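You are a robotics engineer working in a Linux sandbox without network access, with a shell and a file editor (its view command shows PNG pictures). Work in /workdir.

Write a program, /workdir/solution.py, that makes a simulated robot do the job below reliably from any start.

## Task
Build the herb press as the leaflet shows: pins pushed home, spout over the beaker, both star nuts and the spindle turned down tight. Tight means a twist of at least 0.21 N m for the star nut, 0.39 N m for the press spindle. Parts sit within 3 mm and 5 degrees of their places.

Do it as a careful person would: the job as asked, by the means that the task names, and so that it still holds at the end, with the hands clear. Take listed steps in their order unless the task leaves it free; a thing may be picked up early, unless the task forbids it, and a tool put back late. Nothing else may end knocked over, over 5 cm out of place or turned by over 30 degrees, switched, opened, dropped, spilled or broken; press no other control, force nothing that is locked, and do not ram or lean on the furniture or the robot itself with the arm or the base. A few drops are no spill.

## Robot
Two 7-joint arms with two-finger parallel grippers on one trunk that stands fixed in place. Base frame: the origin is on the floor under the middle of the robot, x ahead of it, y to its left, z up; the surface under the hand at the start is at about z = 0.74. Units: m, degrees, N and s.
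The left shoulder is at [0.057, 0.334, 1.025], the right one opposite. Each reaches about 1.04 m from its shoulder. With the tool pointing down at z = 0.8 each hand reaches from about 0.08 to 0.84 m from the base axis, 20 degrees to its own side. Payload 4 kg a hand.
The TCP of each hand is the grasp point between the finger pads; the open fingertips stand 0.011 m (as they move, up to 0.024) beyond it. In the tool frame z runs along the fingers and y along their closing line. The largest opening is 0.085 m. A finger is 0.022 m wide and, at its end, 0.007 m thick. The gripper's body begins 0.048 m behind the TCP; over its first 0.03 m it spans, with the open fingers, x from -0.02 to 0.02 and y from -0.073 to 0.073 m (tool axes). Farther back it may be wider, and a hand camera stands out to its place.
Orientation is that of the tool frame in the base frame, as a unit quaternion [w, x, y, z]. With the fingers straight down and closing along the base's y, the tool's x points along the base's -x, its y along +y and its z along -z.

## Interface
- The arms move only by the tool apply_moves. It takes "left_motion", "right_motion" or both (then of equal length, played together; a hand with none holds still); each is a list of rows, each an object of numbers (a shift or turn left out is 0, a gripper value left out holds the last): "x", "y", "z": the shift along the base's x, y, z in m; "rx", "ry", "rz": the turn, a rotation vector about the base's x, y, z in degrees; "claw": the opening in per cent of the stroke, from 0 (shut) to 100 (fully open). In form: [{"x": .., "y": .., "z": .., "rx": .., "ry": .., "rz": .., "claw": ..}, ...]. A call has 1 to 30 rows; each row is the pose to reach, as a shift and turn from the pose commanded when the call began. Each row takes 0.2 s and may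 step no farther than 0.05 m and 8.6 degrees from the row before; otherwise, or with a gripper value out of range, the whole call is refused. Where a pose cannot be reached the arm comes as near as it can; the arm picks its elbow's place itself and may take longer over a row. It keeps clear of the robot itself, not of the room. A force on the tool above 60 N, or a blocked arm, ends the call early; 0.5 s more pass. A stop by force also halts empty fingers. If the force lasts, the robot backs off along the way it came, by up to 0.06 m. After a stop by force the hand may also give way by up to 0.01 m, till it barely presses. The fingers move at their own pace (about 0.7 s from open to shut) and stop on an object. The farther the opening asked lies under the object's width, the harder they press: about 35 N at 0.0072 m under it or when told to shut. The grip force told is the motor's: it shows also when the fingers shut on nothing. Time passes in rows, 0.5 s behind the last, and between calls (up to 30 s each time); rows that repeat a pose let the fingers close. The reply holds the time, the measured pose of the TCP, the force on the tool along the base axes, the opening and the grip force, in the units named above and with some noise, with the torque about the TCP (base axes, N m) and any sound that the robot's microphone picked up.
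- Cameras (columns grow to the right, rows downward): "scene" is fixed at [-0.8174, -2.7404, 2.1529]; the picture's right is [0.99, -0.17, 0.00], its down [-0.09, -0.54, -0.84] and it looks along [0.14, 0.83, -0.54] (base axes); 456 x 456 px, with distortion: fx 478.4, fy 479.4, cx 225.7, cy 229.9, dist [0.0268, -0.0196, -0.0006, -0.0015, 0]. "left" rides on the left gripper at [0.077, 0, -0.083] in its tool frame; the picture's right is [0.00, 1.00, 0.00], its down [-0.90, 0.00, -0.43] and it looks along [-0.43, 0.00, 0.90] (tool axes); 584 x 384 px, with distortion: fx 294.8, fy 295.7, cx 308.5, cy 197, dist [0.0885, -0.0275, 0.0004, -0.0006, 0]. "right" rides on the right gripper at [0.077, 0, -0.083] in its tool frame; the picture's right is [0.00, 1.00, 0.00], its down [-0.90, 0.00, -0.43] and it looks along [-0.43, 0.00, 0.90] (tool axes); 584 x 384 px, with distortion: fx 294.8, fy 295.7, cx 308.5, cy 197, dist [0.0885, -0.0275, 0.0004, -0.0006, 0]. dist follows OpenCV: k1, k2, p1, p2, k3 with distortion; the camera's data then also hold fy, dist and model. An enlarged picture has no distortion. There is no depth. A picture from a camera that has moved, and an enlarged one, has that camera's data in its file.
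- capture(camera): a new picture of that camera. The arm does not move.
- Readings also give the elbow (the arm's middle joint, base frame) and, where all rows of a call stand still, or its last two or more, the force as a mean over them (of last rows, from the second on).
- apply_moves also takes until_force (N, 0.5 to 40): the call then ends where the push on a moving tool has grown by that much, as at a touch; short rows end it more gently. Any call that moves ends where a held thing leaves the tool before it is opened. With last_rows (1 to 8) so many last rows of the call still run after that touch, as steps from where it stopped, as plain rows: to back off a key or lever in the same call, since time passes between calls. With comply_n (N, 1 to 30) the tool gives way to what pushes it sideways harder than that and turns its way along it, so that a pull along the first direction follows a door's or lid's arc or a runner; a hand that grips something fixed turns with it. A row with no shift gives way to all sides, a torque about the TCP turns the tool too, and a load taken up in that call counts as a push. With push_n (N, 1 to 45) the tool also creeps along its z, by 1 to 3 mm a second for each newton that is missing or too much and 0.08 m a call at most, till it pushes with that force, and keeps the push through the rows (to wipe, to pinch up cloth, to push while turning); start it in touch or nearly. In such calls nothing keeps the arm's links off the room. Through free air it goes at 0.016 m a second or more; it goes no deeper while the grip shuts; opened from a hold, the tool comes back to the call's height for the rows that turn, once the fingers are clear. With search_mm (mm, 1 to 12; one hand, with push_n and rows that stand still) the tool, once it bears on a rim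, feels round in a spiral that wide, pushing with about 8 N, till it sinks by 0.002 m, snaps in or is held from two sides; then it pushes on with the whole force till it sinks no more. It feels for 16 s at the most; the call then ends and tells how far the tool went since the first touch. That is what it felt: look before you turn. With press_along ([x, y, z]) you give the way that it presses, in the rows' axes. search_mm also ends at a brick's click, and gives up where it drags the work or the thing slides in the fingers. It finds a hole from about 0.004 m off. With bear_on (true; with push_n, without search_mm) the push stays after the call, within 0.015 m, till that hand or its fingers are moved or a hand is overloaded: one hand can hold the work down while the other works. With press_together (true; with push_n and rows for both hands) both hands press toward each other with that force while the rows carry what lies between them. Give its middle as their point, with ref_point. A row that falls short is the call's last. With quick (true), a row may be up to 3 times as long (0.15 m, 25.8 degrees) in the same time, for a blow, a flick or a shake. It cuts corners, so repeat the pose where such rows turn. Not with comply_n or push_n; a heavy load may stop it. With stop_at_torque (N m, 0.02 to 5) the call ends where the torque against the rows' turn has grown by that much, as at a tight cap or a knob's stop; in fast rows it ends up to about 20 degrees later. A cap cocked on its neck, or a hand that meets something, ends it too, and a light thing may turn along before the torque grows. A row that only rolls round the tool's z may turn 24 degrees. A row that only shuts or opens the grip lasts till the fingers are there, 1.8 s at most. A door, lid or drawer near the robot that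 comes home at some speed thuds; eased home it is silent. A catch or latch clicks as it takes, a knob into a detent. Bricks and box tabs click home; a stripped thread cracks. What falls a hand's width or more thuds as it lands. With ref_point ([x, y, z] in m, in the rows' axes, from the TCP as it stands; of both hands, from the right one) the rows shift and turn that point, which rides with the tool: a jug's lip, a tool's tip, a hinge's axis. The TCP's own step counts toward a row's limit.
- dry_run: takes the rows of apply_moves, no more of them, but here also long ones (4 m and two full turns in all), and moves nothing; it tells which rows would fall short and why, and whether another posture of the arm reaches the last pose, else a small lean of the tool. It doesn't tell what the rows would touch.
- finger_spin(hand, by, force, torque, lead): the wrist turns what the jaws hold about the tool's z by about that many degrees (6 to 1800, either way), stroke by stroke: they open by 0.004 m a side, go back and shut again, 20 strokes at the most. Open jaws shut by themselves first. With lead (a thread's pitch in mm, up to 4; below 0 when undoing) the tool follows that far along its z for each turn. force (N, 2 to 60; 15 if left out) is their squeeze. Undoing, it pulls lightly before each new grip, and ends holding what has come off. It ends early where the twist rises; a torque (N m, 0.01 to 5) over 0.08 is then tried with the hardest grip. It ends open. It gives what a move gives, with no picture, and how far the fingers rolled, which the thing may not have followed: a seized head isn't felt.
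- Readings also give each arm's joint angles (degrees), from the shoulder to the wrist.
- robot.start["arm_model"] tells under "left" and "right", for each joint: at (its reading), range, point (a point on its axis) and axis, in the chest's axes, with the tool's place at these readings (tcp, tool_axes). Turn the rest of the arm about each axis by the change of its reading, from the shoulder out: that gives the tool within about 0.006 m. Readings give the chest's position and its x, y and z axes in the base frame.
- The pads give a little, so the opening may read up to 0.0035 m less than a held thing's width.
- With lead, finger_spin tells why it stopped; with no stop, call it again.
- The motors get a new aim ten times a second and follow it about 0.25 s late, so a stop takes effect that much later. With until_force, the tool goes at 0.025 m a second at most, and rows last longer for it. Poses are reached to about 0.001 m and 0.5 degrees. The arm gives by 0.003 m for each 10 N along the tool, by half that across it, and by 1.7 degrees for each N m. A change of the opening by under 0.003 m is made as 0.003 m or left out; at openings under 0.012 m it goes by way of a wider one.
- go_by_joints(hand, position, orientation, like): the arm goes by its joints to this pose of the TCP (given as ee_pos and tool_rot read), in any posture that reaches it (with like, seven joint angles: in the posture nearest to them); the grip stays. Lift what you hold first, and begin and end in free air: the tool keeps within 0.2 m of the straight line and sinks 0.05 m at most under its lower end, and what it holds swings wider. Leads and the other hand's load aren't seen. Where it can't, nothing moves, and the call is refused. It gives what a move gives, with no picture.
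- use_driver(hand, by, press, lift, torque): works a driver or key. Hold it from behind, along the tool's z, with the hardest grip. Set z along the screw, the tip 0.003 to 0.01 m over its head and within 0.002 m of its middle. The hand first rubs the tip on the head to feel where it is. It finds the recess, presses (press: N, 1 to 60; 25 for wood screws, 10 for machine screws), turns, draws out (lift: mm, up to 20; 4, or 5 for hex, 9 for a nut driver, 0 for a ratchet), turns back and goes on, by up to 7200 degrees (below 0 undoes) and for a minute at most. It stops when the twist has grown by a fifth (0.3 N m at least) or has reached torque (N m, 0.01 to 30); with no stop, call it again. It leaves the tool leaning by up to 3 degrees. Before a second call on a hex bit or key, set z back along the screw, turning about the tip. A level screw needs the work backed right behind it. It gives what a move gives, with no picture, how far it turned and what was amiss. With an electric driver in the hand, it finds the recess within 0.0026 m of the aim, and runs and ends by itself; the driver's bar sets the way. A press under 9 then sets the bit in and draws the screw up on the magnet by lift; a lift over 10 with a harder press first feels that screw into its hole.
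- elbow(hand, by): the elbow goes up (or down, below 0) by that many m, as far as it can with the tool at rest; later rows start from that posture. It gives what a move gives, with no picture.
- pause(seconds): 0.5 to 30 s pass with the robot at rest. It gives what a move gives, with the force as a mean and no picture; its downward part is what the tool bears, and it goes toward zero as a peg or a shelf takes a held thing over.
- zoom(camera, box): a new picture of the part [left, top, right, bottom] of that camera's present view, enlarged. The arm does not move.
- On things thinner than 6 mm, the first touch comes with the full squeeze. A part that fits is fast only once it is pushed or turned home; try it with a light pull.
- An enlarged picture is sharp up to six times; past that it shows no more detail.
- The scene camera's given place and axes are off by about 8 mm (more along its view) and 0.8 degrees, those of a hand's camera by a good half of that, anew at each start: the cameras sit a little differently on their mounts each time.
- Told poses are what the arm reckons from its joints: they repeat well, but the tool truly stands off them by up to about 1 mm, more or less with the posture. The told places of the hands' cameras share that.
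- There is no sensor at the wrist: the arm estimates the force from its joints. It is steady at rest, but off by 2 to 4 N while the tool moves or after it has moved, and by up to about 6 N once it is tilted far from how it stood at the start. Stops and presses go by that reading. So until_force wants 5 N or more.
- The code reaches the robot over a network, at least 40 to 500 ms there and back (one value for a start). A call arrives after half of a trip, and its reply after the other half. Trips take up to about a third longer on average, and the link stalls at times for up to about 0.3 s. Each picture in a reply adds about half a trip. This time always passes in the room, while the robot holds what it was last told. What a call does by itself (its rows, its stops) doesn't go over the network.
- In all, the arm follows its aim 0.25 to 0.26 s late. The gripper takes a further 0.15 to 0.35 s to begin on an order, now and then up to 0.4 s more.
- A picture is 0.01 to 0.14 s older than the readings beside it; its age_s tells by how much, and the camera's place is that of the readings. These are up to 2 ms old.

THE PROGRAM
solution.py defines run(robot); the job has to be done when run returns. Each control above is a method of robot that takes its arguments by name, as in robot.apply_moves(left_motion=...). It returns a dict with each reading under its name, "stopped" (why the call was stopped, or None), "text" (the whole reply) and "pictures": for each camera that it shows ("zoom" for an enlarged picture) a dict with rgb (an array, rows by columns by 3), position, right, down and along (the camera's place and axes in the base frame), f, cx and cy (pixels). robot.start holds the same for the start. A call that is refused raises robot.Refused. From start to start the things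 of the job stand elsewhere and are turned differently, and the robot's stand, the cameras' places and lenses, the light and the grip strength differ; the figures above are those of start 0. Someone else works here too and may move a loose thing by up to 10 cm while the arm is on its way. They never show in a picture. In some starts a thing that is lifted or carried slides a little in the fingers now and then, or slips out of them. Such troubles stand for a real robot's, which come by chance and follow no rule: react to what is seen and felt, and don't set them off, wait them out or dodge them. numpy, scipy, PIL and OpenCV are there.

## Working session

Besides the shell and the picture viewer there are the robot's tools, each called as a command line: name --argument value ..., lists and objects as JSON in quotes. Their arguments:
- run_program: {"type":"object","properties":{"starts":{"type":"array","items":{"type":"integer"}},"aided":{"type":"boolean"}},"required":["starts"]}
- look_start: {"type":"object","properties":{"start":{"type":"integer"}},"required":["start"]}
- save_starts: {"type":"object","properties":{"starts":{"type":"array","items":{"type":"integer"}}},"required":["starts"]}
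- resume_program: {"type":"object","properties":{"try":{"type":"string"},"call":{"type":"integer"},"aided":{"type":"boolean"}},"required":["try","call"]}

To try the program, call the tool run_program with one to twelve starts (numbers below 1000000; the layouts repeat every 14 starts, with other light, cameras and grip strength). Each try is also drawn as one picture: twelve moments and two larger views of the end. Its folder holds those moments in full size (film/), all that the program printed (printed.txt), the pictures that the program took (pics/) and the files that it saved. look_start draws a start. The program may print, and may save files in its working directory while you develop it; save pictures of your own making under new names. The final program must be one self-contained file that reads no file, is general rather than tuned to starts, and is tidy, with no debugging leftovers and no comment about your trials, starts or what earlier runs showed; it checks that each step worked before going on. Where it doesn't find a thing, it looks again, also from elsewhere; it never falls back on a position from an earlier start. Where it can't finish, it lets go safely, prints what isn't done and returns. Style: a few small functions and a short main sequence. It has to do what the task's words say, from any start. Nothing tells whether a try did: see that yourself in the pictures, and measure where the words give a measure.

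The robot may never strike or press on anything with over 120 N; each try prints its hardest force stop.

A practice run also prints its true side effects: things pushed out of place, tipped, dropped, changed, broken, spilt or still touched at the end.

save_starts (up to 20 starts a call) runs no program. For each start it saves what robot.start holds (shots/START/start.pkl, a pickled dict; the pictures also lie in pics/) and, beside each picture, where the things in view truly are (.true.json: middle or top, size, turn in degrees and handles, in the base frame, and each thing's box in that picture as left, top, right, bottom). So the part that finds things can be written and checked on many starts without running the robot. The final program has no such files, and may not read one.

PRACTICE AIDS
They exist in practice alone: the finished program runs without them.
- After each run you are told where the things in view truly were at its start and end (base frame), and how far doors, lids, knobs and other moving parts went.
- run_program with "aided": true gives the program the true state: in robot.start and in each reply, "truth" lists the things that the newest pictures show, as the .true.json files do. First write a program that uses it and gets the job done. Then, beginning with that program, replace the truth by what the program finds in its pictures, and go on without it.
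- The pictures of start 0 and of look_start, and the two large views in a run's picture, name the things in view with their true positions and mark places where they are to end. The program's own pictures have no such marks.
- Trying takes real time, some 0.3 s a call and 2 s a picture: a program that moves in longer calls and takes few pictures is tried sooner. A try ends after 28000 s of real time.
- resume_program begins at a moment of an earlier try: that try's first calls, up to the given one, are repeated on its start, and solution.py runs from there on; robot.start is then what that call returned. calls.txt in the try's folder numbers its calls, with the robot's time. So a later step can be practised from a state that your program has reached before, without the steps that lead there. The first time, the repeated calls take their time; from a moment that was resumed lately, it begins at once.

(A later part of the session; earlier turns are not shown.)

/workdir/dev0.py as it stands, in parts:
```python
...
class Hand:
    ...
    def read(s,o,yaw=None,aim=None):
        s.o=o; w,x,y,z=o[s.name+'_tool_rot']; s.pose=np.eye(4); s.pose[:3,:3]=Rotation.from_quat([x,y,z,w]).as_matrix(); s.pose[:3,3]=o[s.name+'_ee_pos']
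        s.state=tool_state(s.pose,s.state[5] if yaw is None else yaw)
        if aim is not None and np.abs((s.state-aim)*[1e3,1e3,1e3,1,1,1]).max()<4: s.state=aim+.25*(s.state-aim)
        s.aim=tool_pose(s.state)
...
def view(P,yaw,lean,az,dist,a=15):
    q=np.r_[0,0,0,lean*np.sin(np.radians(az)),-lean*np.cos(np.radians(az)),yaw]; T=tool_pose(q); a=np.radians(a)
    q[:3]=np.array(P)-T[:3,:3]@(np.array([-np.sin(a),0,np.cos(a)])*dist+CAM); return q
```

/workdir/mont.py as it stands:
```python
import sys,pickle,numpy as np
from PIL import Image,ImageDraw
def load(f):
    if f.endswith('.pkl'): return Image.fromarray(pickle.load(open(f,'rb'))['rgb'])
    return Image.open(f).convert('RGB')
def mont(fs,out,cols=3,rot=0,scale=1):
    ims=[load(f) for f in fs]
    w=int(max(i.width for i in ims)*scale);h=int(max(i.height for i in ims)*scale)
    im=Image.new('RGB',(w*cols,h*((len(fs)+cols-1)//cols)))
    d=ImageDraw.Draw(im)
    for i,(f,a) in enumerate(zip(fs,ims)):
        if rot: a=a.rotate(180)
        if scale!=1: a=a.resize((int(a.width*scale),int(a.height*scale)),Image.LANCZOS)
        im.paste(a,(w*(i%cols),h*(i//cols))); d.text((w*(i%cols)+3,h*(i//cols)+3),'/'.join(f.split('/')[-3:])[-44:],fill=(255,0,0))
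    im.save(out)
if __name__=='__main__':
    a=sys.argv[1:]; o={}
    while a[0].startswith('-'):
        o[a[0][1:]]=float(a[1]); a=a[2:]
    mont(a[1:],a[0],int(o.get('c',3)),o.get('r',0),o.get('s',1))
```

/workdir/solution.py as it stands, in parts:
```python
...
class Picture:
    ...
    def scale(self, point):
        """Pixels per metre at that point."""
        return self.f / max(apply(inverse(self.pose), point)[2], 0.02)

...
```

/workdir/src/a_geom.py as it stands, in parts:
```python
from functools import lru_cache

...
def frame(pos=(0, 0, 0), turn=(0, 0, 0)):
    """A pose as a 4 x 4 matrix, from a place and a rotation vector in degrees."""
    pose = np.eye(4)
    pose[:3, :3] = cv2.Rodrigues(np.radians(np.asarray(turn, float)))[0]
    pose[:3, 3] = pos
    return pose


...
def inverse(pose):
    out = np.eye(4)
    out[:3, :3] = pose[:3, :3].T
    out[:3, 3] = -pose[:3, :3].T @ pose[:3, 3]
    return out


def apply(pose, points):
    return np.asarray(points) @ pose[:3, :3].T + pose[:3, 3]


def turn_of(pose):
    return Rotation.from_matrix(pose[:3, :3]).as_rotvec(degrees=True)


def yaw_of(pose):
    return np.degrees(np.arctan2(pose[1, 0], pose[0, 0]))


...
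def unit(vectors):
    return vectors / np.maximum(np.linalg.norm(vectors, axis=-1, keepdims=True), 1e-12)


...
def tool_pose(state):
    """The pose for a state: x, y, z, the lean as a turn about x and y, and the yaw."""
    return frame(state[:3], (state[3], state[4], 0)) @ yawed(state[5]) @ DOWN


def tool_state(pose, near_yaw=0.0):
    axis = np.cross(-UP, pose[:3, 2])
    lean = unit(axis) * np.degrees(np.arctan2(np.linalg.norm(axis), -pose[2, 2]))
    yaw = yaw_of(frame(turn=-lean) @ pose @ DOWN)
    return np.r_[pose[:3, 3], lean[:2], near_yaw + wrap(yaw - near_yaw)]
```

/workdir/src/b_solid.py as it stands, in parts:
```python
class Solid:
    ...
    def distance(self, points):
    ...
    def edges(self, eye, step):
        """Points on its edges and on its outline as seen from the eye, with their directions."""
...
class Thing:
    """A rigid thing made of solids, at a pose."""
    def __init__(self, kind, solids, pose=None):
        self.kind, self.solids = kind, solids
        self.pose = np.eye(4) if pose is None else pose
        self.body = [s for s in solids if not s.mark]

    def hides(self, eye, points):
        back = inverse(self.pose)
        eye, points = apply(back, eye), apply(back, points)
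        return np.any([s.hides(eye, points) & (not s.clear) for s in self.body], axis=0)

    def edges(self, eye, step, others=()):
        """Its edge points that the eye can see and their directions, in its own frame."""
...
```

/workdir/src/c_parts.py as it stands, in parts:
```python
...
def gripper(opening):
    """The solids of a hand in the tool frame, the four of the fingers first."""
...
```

```bash
cd /workdir; mkdir -p old; cp -r src old/src0; cp dev0.py dev1.py devlib.py mk.sh old/
cat > src/d_vision.py <<'E'


class Picture:
    """An undistorted picture with its camera's pose and the hands that screen its view."""

    def __init__(self, data, arm, screens):
        self.rgb, self.f, self.centre = data["rgb"], data["f"], np.array([data["cx"], data["cy"]])
        self.arm, self.tool, self.pose, self.screens = arm, arm.pose, arm.pose @ arm.mount, screens
        lab = cv2.cvtColor(self.rgb.astype(np.float32) / 255, cv2.COLOR_RGB2Lab) * np.float32([1, 1.5, 1.5])
        self.lab = cv2.GaussianBlur(lab, (0, 0), 0.8)

    @property
    def eye(self):
        return self.pose[:3, 3]

    def project(self, points):
        p = apply(inverse(self.pose), points)
        return self.centre + self.f * p[..., :2] / np.maximum(p[..., 2:], 1e-3)

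    def scale(self, point):
        """Pixels per metre at that point."""
        return self.f / max(apply(inverse(self.pose), point)[2], 0.02)

    def shows(self, pixels, margin=3):
        return np.all((pixels >= margin) & (pixels < np.array(self.rgb.shape[1::-1]) - margin), axis=-1)


def sample(image, pixels, border=cv2.BORDER_REPLICATE):
    return cv2.remap(image, pixels.astype(np.float32), None, cv2.INTER_LINEAR, borderMode=border)


class Outline:
    """The edge points of a thing that a picture should show, and the edges found near them."""

    def __init__(self, thing, picture, others=()):
        self.thing, self.picture, self.scale = thing, picture, picture.scale(thing.place)
        step = max(4 / self.scale, 0.001)
        points, ways = thing.edges(picture.eye, step, [*others, *picture.screens])
        pixels = picture.project(apply(thing.pose, points))
        along = picture.project(apply(thing.pose, points + ways * step)) - pixels
        keep = picture.shows(pixels) & (np.linalg.norm(along, axis=1) > 1.2)
        self.points, self.along = points[keep], unit(along[keep])
        self.normals = self.along[:, ::-1] * [1, -1]

    def pixels(self):
        return self.picture.project(apply(self.thing.pose, self.points))

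    def match(self, reach):
        """Take for each point the nearest strong edge within about that distance."""
        self.range = max(reach * self.scale, 1.5)
        offsets = np.arange(-np.ceil(2 * self.range) - 1, np.ceil(2 * self.range) + 1.1, 0.5)
        across = self.pixels()[:, None] + offsets[:, None] * self.normals[:, None]
        colours = np.mean([sample(self.picture.lab, across + k * self.along[:, None]) for k in (-1.5, 0, 1.5)], axis=0)
        slope = np.linalg.norm(colours[:, 2:] - colours[:, :-2], axis=2)
        before, here, after, offsets = slope[:, :-2], slope[:, 1:-1], slope[:, 2:], offsets[2:-2]
        worth = np.sqrt(here) * (here >= before) * (here > after) * np.exp(-0.5 * (offsets / self.range) ** 2)
        best = np.arange(len(worth)), worth.argmax(axis=1)
        shift = offsets[best[1]] + (before - after)[best] / np.minimum(4 * (before + after - 2 * here)[best], -1e-6)
        self.weight = np.clip((here[best] - 0.6) / 2, 0, 1) * (worth[best] > 0)
        self.found = self.pixels() + (shift * (self.weight > 0))[:, None] * self.normals

    def misses(self):
        return ((self.found - self.pixels()) * self.normals).sum(axis=1)

    def equations(self, plays):
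        """The normal equations for the misses over the six motions of each play."""
        places = apply(self.thing.pose, self.points)
        local = apply(inverse(self.picture.pose), places)
        pull = np.c_[self.normals, -(self.normals * local[:, :2]).sum(axis=1) / local[:, 2]]
        pull = (pull * self.picture.f / local[:, 2:]) @ self.picture.pose[:3, :3].T
        change = np.hstack([p.lever(self.thing, places, pull) - p.lever(self.picture, places, pull) for p in plays])
        weighted = change.T * self.weight / (1 + (self.misses() / self.range) ** 2) ** 2 / self.range ** 2
        return weighted @ change, weighted @ self.misses()


class Play:
    """How far some things or pictures may shift (mm) and turn (degrees) as one, in these axes or each in its own."""

    def __init__(self, members, spread, axes=None):
        self.spread = np.array(spread) / [1000, 1000, 1000, 1, 1, 1]
        self.axes = {member: member.pose if axes is None else axes for member in members}

    def lever(self, member, places, pull):
        if member not in self.axes:
            return np.zeros((len(places), 6))
        axes = self.axes[member]
        return np.c_[pull @ axes[:3, :3], np.radians(np.cross(places - axes[:3, 3], pull) @ axes[:3, :3])] * self.spread

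    def move(self, amounts):
        for member, axes in self.axes.items():
            member.pose = axes @ frame(*np.split(amounts * self.spread, 2)) @ inverse(axes) @ member.pose


def fit(things, pictures, plays, others=(), reach=0.002):
    """Use the plays to bring the things onto their edges; tell for each the share of its outline that is seen."""
    starts = {member: member.pose for play in plays for member in play.axes}
    moved = np.zeros(6 * len(plays))
    for shares in ((1, 0.7, 0.5), (0.3, 0.15, 0)):
        outlines = [Outline(t, p, [o for o in (*things, *others) if o is not t]) for t in things for p in pictures]
        outlines = [outline for outline in outlines if len(outline.points)]
        for share in np.repeat(shares, 2):
            normal, aim = np.eye(len(moved)), -moved
            for outline in outlines:
                outline.match(share * reach)
                matrix, vector = outline.equations(plays)
                normal, aim = normal + matrix, aim + vector
            moved = moved + np.linalg.solve(normal, aim)
            for member, pose in starts.items():
                member.pose = pose
            for play, amounts in zip(plays, moved.reshape(-1, 6)):
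                play.move(amounts)
    hits = [[hit for o in outlines if o.thing is t for hit in o.weight * (np.abs(o.misses()) < o.range)] for t in things]
    return [sum(each) / max(len(each), 20) for each in hits]
E
cat > src/e_arm.py <<'E'


class Failed(Exception):
    """Something did not work; the message says what."""


def between(start, goal, step, turn=8):
    """States on the straight way to the goal, no more than a step and a turn apart."""
    way = goal - start
    count = max(1, np.linalg.norm(way[:3]) / step, (np.linalg.norm(way[3:5]) + abs(way[5])) / turn)
    return list(np.linspace(start, goal, int(np.ceil(count)) + 1)[1:])


class Arm:
    """An arm with its hand and camera. Its state is the pose commanded, its pose the one measured."""

    def __init__(self, robot, name, side):
        self.robot, self.name, self.side = robot, name, side
        self.shoulder = np.array([0.06, 0.33 * side, 1.025])
        self.camera = camera = robot.start["pictures"][name]
        joints = robot.start[name + "_joint angles"]
        self.note(robot.start, side * (180 - joints[4] - joints[6]))
        lens = np.c_[camera["right"], camera["down"], camera["along"]]
        self.mount = inverse(self.pose) @ frame(camera["position"], turn_of(lens))

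    def note(self, reply, yaw):
        w, x, y, z = reply[self.name + "_tool_rot"]
        self.pose = frame(reply[self.name + "_ee_pos"], Rotation.from_quat([x, y, z, w]).as_rotvec(degrees=True))
        self.state = tool_state(self.pose, yaw)
        self.opening = reply[self.name + "_gripper_width"] * 1000
        self.force, self.moment = np.array(reply[self.name + "_force"]), np.array(reply[self.name + "_moment"])
        self.hand = Thing("hand", gripper(round(self.opening)), self.pose)

    def rows(self, states, **more):
        start = tool_pose(self.state)
        changes = [np.r_[s[:3] - self.state[:3], turn_of(tool_pose(s) @ inverse(start))] for s in states]
        return {self.name + "_motion": [dict(zip(("x", "y", "z", "rx", "ry", "rz"), c.tolist()), **more) for c in changes]}

    def go(self, *goals, step=0.04, turn=8, opening=None, **options):
        """Move straight through these states. Returns why the move was stopped, if it was."""
        states = [s for a, b in zip((self.state, *goals), goals) for s in between(a, b, step, turn)]
        claw = {} if opening is None else {"claw": float(np.clip(opening / 0.852, 0, 100))}
        for first in range(0, len(states), 20):
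            batch, before = states[first:first + 20], self.state
            reply = self.robot.apply_moves(**self.rows(batch, **claw), **options)
            self.note(reply, (before[5] + batch[-1][5]) / 2)
            if "out of reach" in reply["text"]:
                raise Failed(f"the {self.name} arm does not reach")
            if reply["stopped"]:
                return reply["stopped"]
            if "push_n" not in options:
                self.state = batch[-1] + (self.state - batch[-1]) / 4
        return None

    def travel(self, *goals, **options):
        """Move through free air."""
        stopped = self.go(*goals, **options)
        if stopped:
            raise Failed(f"the {self.name} arm was stopped: {stopped}")

    def grip(self, opening):
        self.go(*[self.state] * 5, opening=opening)

    def settle_elbow(self):
        """Bring the elbow up over the arm, with the tool where it is."""
        bearing = bearing_of(self.state[:3] - self.shoulder)
        like = [-self.side * bearing, 20, 0, 90, 0, 70, 180 - self.side * (self.state[5] - bearing)]
        x, y, z, w = Rotation.from_matrix(self.pose[:3, :3]).as_quat().tolist()
        with suppress(self.robot.Refused):
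            self.note(self.robot.go_by_joints(hand=self.name, position=self.state[:3].tolist(),
                                              orientation=[w, x, y, z], like=like), self.state[5])

    def look(self, point=None, span=None, screens=()):
        """A picture that spans so many metres round the point, or the whole view."""
        size = np.array(self.camera["rgb"].shape[1::-1])
        low, high = np.zeros(2), size
        if point is not None:
            x, y, depth = apply(inverse(self.pose @ self.mount), point)
            scale = self.camera["f"] / max(depth, 0.02)
            half = size / 2 * np.clip(span * scale / size[1], 1 / 6, 1)
            middle = np.clip([self.camera["cx"] + x * scale, self.camera["cy"] + y * scale], half, size - half)
            low, high = middle - half, middle + half
        reply = self.robot.zoom(camera=self.name, box=[round(v) for v in (*low, *high)])
        return Picture(reply["pictures"]["zoom"], self, [self.hand, *screens])

    def facing(self, point, distance, roll, lean, bearing=None, aside=15):
        """The state from which the camera sees the point that many degrees off the tool's axis."""
        own = bearing_of(point - self.shoulder)
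        bearing = np.radians(own if bearing is None else bearing)
        state = np.r_[0, 0, 0, lean * np.sin(bearing), -lean * np.cos(bearing), own + self.side * roll]
        sight = self.mount[:3, 3] + distance * frame(turn=(0, -aside, 0))[:3, 2]
        return np.r_[point - apply(tool_pose(state), sight), state[3:]]
E
python3 - <<'E'
import re
p='/workdir/src/a_geom.py'; s=open(p).read()
s=s.replace("from functools import lru_cache","from contextlib import suppress\nfrom functools import lru_cache")
s=s.replace('''def yaw_of(pose):
    return np.degrees(np.arctan2(pose[1, 0], pose[0, 0]))
''','''def bearing_of(vectors):
    return np.degrees(np.arctan2(vectors[..., 1], vectors[..., 0]))


def yaw_of(pose):
    return bearing_of(pose[:3, 0])
''')
open(p,'w').write(s)
p='/workdir/src/b_solid.py'; s=open(p).read()
s=s.replace('''        self.body = [s for s in solids if not s.mark]
''','''        self.body = [s for s in solids if not s.mark]

    @property
    def place(self):
        return self.pose[:3, 3]
''')
open(p,'w').write(s)
E
cat > dev_log.py <<'E'


# ---- development only: saves every picture and logs calls
import pickle as _pickle, builtins as _b
np.set_printoptions(precision=4, suppress=True, linewidth=170)
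_N = [0]; _TRUTH = {}
_look = Arm.look
def _saved_look(self, *a, **k):
    z = self.robot.zoom; got = {}
    class R:
        def __getattr__(s, n): return getattr(robot, n)
        def zoom(s, **kk):
            got['r'] = z(**kk); return got['r']
    robot = self.robot; self.robot = R()
    try: p = _look(self, *a, **k)
    finally: self.robot = robot
    d = dict(got['r']['pictures']['zoom']); d.update(tool=self.pose, mount=self.mount, hand=self.name, width=self.opening / 1000,
        screens=[(t.pose, round(t.solids[0].pose[1, 3] * 2000 - 7)) for t in p.screens], truth=got['r'].get('truth'))
    for t in d['truth'] or []: _TRUTH.setdefault(t['name'], []).append(t)
    p.number = _N[0]; p.truth = d['truth']; _pickle.dump(d, open(f'p{_N[0]:03d}.pkl', 'wb')); _N[0] += 1
    return p
Arm.look = _saved_look
E
cat > t/20.py <<'E'
def run(robot):
    arms=[Arm(robot,'left',1),Arm(robot,'right',-1)]
    B=[np.array(t['centre']) for t in robot.start['truth'] if 'base' in t['name']][0]+[.0325,0,0]; B[2]=.74
    def watch(a): return a.facing(B+[0,0,.11],.47,250,0,-70*a.side,35)
    def watch(a):
        q=a.facing(B+[0,0,.11],.47,0,25,-70*a.side,35); yaw=-70*a.side+360*a.side
        return a.facing(B+[0,0,.11],.47,a.side*(yaw-bearing_of(B-a.shoulder)),25,-70*a.side,35)
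    for a in arms: a.travel(np.r_[a.state[:2],1.1,a.state[3:]],[.45,.42*a.side,1.1,0,0,180*a.side],opening=85); a.settle_elbow()
    for a in arms:
        for x,y in [(.47,.38),(.47,.10),(.68,.10),(.68,.42)]:
            a.travel(np.array([x,y*a.side,1.1,0,-25,180*a.side])); a.look()
        for roll,lean in [(70,25),(180,35),(180,15),(280,25)]:
            a.travel(a.facing(B+[-.03,0,.02],.36,roll,lean)); a.look(B+[-.03,0,.02],.28)
        q=watch(a); print(q); a.travel(np.r_[q[:2],1.1,q[3:]],q); o=robot.pause(seconds=.5); print(o[a.name+'_joint angles'],o[a.name+'_elbow']); a.settle_elbow(); o=robot.pause(seconds=.5); print(o[a.name+'_joint angles'],o[a.name+'_elbow'],a.state)
        a.look(B+[0,0,.08],.28)
    a=arms[0]
    o=robot.dry_run(**a.rows([a.state+[0,0,0,0,0,-100],a.state+[0,0,0,0,0,-200],a.state+[0,0,0,0,0,-300]])); print(o)
    o=robot.dry_run(**a.rows([a.state+[0,0,0,0,0,100],a.state+[0,0,0,0,0,200]])); print(o)
    o=robot.dry_run(**a.rows([a.state+[.7,0,0,0,0,0],a.state])); print(o)
E
sed -i 's/\[.45,.42\*a.side,1.1,0,0,180\*a.side\]/np.array([.45,.42*a.side,1.1,0,0,180*a.side])/' t/20.py
cat > mk.sh <<'E'
#!/bin/bash
# dev: mk.sh [extra files] -> solution.py = src + extras
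cd /workdir
cat src/*.py "$@" > solution.py
python3 -m py_compile solution.py && wc -l solution.py
E
./mk.sh dev_log.py t/20.py
```

```text
471 solution.py
```

run_program --starts '[18,25]' --aided true

```text
start 18: the program ran to its end; ended at 80 s after 52 calls; force stops 0; side effects: none; picture: runs/021_start18/film.png
truly, at the start (base frame, m): steel upright middle [0.603, 0.436, 0.838], turned -91.0 degrees; locking pin middle [0.455, -0.338, 0.757], turned -129.0 degrees; steel upright middle [0.603, 0.381, 0.838], turned -91.0 degrees; locking pin middle [0.42, -0.382, 0.757], turned -129.0 degrees; small beaker middle [0.315, -0.327, 0.765], turned -43.0 degrees; juice pan middle [0.581, -0.146, 0.756], turned -96.0 degrees; perforated basket middle [0.666, -0.31, 0.775], turned 104.0 degrees; pressure plate middle [0.556, -0.382, 0.756], turned 111.0 degrees; press crossbar middle [0.427, 0.379, 0.748], turned -82.0 degrees; star nut middle [0.377, 0.146, 0.75], turned -114.0 degrees; star nut middle [0.774, 0.303, 0.75], turned -104.0 degrees; press spindle middle [0.344, -0.015, 0.751], turned 68.0 degrees; herb press base middle [0.516, 0.05, 0.774], turned -90.0 degrees; pin cradle middle [0.433, -0.357, 0.749], turned -128.0 degrees; drilled rest middle [0.602, 0.351, 0.76], turned -91.0 degrees; leaflet middle [0.85, 0.02, 0.873], turned -87.0 degrees
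truly, at the end (base frame, m): steel upright middle [0.603, 0.436, 0.838], turned -91.0 degrees; locking pin middle [0.455, -0.338, 0.757], turned -129.0 degrees; steel upright middle [0.603, 0.381, 0.838], turned -91.0 degrees; locking pin middle [0.42, -0.382, 0.757], turned -129.0 degrees; small beaker middle [0.315, -0.327, 0.765], turned -43.0 degrees; juice pan middle [0.581, -0.146, 0.756], turned -96.0 degrees; perforated basket middle [0.666, -0.31, 0.775], turned 104.0 degrees; pressure plate middle [0.556, -0.382, 0.756], turned 111.0 degrees; press crossbar middle [0.427, 0.379, 0.748], turned -82.0 degrees; star nut middle [0.377, 0.146, 0.75], turned -114.0 degrees; star nut middle [0.774, 0.303, 0.75], turned -104.0 degrees; press spindle middle [0.344, -0.015, 0.751], turned 68.0 degrees; pin cradle middle [0.433, -0.357, 0.749], turned -128.0 degrees; drilled rest middle [0.602, 0.351, 0.76], turned -91.0 degrees; herb press base middle [0.516, 0.05, 0.774], turned -90.0 degrees
w 1, 2 (row 1: joint 4 at its end (1 is at the shoulder); short by 0.38 m and 0.0 degrees; another posture of the arm reaches the last pose)', 'left hand would fall short': 'row 1, 2 (row 1: joint 4 at its end (1 is at the shoulder); short by 0.38 m and 0.0 degrees; another posture of the arm reaches the last pose)', 'truth': [{'name': 'steel upright', 'centre': [0.603, 0.436, 0.838], 'size': [0.02, 0.012, 0.18], 'yaw': -91.0, 'tilt': 0, 'foot_top_z': [0.748, 0.928]}, {'name': 'locking pin', 'centre': [0.455, -0.338, 0.757], 'size': [0.018, 0.018, 0.068], 'yaw': -129.0, 'tilt': 90, 'foot_top_z': [0.747, 0.767]}, {'name': 'steel upright', 'centre': [0.603, 0.381, 0.838], 'size': [0.02, 0.012, 0.18], 'yaw': -91.0, 'tilt': 0, 'foot_top_z': [0.748, 0.928]}, {'name': 'locking pin',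 'centre': [0.42, -0.382, 0.757], 'size': [0.018, 0.018, 0.068], 'yaw': -129.0, 'tilt': 90, 'foot_top_z': [0.747, 0.767]}, {'name': 'small beaker', 'centre': [0.315, -0.327, 0.765], 'size': [0.043, 0.043, 0.051], 'yaw': -43.0, 'tilt': 0, 'foot_top_z': [0.74, 0.791]}, {'name': 'juice pan', 'centre': [0.581, -0.146, 0.756], 'size': [0.117, 0.15, 0.033], 'yaw': -96.0, 'tilt': 0, 'foot_top_z': [0.74, 0.773]}, {'name': 'perforated basket', 'centre': [0.666, -0.31, 0.775], 'size': [0.076, 0.076, 0.07], 'yaw': 104.0, 'tilt': 0, 'foot_top_z': [0.74, 0.81]}, {'name': 'pressure plate', 'centre': [0.556, -0.382, 0.756], 'size': [0.069, 0.069, 0.032], 'yaw': 111.0, 'tilt': 0, 'foot_top_z': [0.74, 0.772]}, {'name': 'press crossbar', 'centre': [0.427, 0.379, 0.748], 'size': [0.2, 0.034, 0.016], 'yaw': -82.0, 'tilt': 0, 'foot_top_z': [0.74, 0.756]}, {'name': 'star nut', 'centre': [0.377, 0.146, 0.75], 'size': [0.033, 0.029, 0.02], 'yaw': -114.0, 'tilt': 0, 'foot_top_z': [0.74, 0.76]}, {'name': 'star nut', 'centre': [0.774, 0.303, 0.75], 'size': [0.033, 0.029, 0.02], 'yaw': -104.0, 'tilt': 0, 'foot_top_z': [0.74, 0.76]}, {'name': 'press spindle', 'centre': [0.344, -0.015, 0.751], 'size': [0.116, 0.026, 0.089], 'yaw': 68.0, 'tilt': 85, 'foot_top_z': [0.735, 0.768]}, {'name': 'pin cradle', 'centre': [0.433, -0.357, 0.749], 'size': [0.1, 0.071, 0.019], 'yaw': -128.0, 'tilt': 0, 'foot_top_z': [0.74, 0.759]}, {'name': 'drilled rest', 'centre': [0.602, 0.351, 0.76], 'size': [0.23, 0.08, 0.04], 'yaw': -91.0, 'tilt': 0, 'foot_top_z': [0.74, 0.78]}, {'name': 'herb press base', 'centre': [0.516, 0.05, 0.774], 'size': [0.21, 0.185, 0.068], 'yaw': -90.0, 'tilt': 0, 'foot_top_z': [0.74, 0.808]}], 'pictures': {}}

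start 25: the program ran to its end; ended at 90 s after 52 calls; force stops 0; side effects: none; picture: runs/021_start25/film.png
truly, at the start (base frame, m): steel upright middle [0.617, 0.291, 0.838], turned -90.0 degrees; locking pin middle [0.427, -0.394, 0.757], turned -92.0 degrees; steel upright middle [0.617, 0.236, 0.838], turned -90.0 degrees; locking pin middle [0.426, -0.45, 0.757], turned -92.0 degrees; small beaker middle [0.433, -0.278, 0.765], turned -145.0 degrees; juice pan middle [0.597, -0.256, 0.756], turned -80.0 degrees; perforated basket middle [0.594, -0.511, 0.775], turned 95.0 degrees; pressure plate middle [0.767, -0.346, 0.756], turned 17.0 degrees; press crossbar middle [0.477, 0.291, 0.748], turned 61.0 degrees; star nut middle [0.502, 0.158, 0.75], turned 3.0 degrees; star nut middle [0.4, -0.008, 0.75], turned 44.0 degrees; press spindle middle [0.788, 0.274, 0.751], turned -93.0 degrees; pin cradle middle [0.421, -0.422, 0.749], turned -92.0 degrees; herb press base middle [0.566, -0.05, 0.774], turned -90.0 degrees; drilled rest middle [0.618, 0.206, 0.76], turned -90.0 degrees
truly, at the end (base frame, m): steel upright middle [0.617, 0.291, 0.838], turned -90.0 degrees; steel upright middle [0.617, 0.236, 0.838], turned -90.0 degrees; small beaker middle [0.433, -0.278, 0.765], turned -145.0 degrees; juice pan middle [0.597, -0.256, 0.756], turned -80.0 degrees; perforated basket middle [0.594, -0.511, 0.775], turned 95.0 degrees; pressure plate middle [0.767, -0.346, 0.756], turned 17.0 degrees; press crossbar middle [0.477, 0.291, 0.748], turned 61.0 degrees; star nut middle [0.502, 0.158, 0.75], turned 3.0 degrees; star nut middle [0.4, -0.008, 0.75], turned 44.0 degrees; press spindle middle [0.788, 0.274, 0.751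], turned -93.0 degrees; drilled rest middle [0.618, 0.206, 0.76], turned -90.0 degrees; pin cradle middle [0.421, -0.422, 0.749], turned -92.0 degrees; herb press base middle [0.566, -0.05, 0.774], turned -90.0 degrees
ort: row 1, 2 (row 1: joint 4 at its end (1 is at the shoulder); short by 0.419 m and 0.0 degrees; another posture of the arm reaches the last pose)', 'left hand would fall short': 'row 1, 2 (row 1: joint 4 at its end (1 is at the shoulder); short by 0.419 m and 0.0 degrees; another posture of the arm reaches the last pose)', 'truth': [{'name': 'steel upright', 'centre': [0.617, 0.291, 0.838], 'size': [0.02, 0.012, 0.18], 'yaw': -90.0, 'tilt': 0, 'foot_top_z': [0.748, 0.928]}, {'name': 'locking pin', 'centre': [0.427, -0.394, 0.757], 'size': [0.018, 0.018, 0.068], 'yaw': -92.0, 'tilt': 90, 'foot_top_z': [0.747, 0.767]}, {'name': 'steel upright', 'centre': [0.617, 0.236, 0.838], 'size': [0.02, 0.012, 0.18], 'yaw': -90.0, 'tilt': 0, 'foot_top_z': [0.748, 0.928]}, {'name': 'locking pin', 'centre': [0.426, -0.45, 0.757], 'size': [0.018, 0.018, 0.068], 'yaw': -92.0, 'tilt': 90, 'foot_top_z': [0.747, 0.767]}, {'name': 'small beaker', 'centre': [0.433, -0.278, 0.765], 'size': [0.043, 0.043, 0.051], 'yaw': -145.0, 'tilt': 0, 'foot_top_z': [0.74, 0.791]}, {'name': 'juice pan', 'centre': [0.597, -0.256, 0.756], 'size': [0.117, 0.15, 0.033], 'yaw': -80.0, 'tilt': 0, 'foot_top_z': [0.74, 0.773]}, {'name': 'perforated basket', 'centre': [0.594, -0.511, 0.775], 'size': [0.076, 0.076, 0.07], 'yaw': 95.0, 'tilt': 0, 'foot_top_z': [0.74, 0.81]}, {'name': 'pressure plate', 'centre': [0.767, -0.346, 0.756], 'size': [0.069, 0.069, 0.032], 'yaw': 17.0, 'tilt': 0, 'foot_top_z': [0.74, 0.772]}, {'name': 'press crossbar', 'centre': [0.477, 0.291, 0.748], 'size': [0.2, 0.034, 0.016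], 'yaw': 61.0, 'tilt': 0, 'foot_top_z': [0.74, 0.756]}, {'name': 'star nut', 'centre': [0.502, 0.158, 0.75], 'size': [0.033, 0.029, 0.02], 'yaw': 3.0, 'tilt': 0, 'foot_top_z': [0.74, 0.76]}, {'name': 'star nut', 'centre': [0.4, -0.008, 0.75], 'size': [0.033, 0.029, 0.02], 'yaw': 44.0, 'tilt': 0, 'foot_top_z': [0.74, 0.76]}, {'name': 'press spindle', 'centre': [0.788, 0.274, 0.751], 'size': [0.116, 0.026, 0.089], 'yaw': -93.0, 'tilt': 85, 'foot_top_z': [0.728, 0.774]}, {'name': 'drilled rest', 'centre': [0.618, 0.206, 0.76], 'size': [0.23, 0.08, 0.04], 'yaw': -90.0, 'tilt': 0, 'foot_top_z': [0.74, 0.78]}, {'name': 'pin cradle', 'centre': [0.421, -0.422, 0.749], 'size': [0.1, 0.071, 0.019], 'yaw': -92.0, 'tilt': 0, 'foot_top_z': [0.74, 0.759]}, {'name': 'herb press base', 'centre': [0.566, -0.05, 0.774], 'size': [0.21, 0.185, 0.068], 'yaw': -90.0, 'tilt': 0, 'foot_top_z': [0.74, 0.808]}], 'pictures': {}}
```

```bash
cd /workdir; cut -c1-420 runs/021_start18/printed.txt; cut -c1-300 runs/021_start25/printed.txt | head -6;  python3 mont.py -c 3 v/a.png runs/021_start18/p00[0-8].pkl runs/021_start18/p01[5-7].pkl
```

```text
[  0.4461   0.3338   1.0422 -23.4923  -8.5505 290.    ]
[-21.7, 9.8, -1.3, 102.1, -26.4, 70.3, -80.0] [0.124, 0.361, 1.4389]
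[-28.6, 10.1, -9.5, 101.9, -25.0, 69.6, -81.6] [0.1219, 0.3698, 1.4389] [  0.4456   0.3339   1.042  -23.4243  -8.6942 290.016 ]
[   0.4453   -0.2343    1.0422   23.4923   -8.5505 -290.    ]
[10.0, 6.6, 16.6, 105.9, -29.2, 64.6, -91.6] [0.111, -0.3273, 1.4431]
[-7.8, 7.1, -3.4, 105.3, -26.6, 63.2, -94.4] [0.1099, -0.342, 1.4419] [   0.4456   -0.2344    1.0426   23.4536   -8.5337 -290.016 ]
{'stopped': None, 'text': 'left hand would fall short: row 2, 3 (row 2: joint 6, 7 at its end (1 is at the shoulder); short by 0.002 m and 20.0 degrees; another posture of the arm reaches the last pose)', 'left hand would fall short': 'row 2, 3 (row 2: joint 6, 7 at its end (1 is at the shoulder); short by 0.002 m and 20.0 degrees; another posture of the arm reaches the last pose)', 'truth': [{'name': 'steel upright'
{'stopped': None, 'text': 'every row is in reach', 'every row is in reach': '', 'truth': [{'name': 'steel upright', 'centre': [0.603, 0.436, 0.838], 'size': [0.02, 0.012, 0.18], 'yaw': -91.0, 'tilt': 0, 'foot_top_z': [0.748, 0.928]}, {'name': 'locking pin', 'centre': [0.455, -0.338, 0.757], 'size': [0.018, 0.018, 0.068], 'yaw': -129.0, 'tilt': 90, 'foot_top_z': [0.747, 0.767]}, {'name': 'steel upright', 'centre': [0.
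{'stopped': None, 'text': 'left hand would fall short: row 1, 2 (row 1: joint 4 at its end (1 is at the shoulder); short by 0.38 m and 0.0 degrees; another posture of the arm reaches the last pose)', 'left hand would fall short': 'row 1, 2 (row 1: joint 4 at its end (1 is at the shoulder); short by 0.38 m and 0.0 degrees; another posture of the arm reaches the last pose)', 'truth': [{'name': 'steel upright', 'centre'
[  0.4962   0.2339   1.0421 -23.4923  -8.5505 290.    ]
[9.6, 13.5, 17.1, 97.6, -30.8, 66.7, -91.3] [0.16, 0.319, 1.4332]
[-11.8, 14.0, -10.0, 96.9, -23.7, 63.5, -98.0] [0.157, 0.3561, 1.433] [  0.4961   0.2337   1.0419 -23.2913  -8.4827 289.9199]
[   0.4953   -0.3341    1.0423   23.4923   -8.5505 -290.    ]
[-8.0, 15.8, 13.4, 94.4, -29.9, 73.0, -79.6] [0.174, -0.3521, 1.4292]
[-22.7, 16.1, -5.9, 93.9, -24.7, 70.5, -84.6] [0.1651, -0.3801, 1.4289] [   0.4957   -0.3346    1.0423   23.4597   -8.5583 -290.1121]
```

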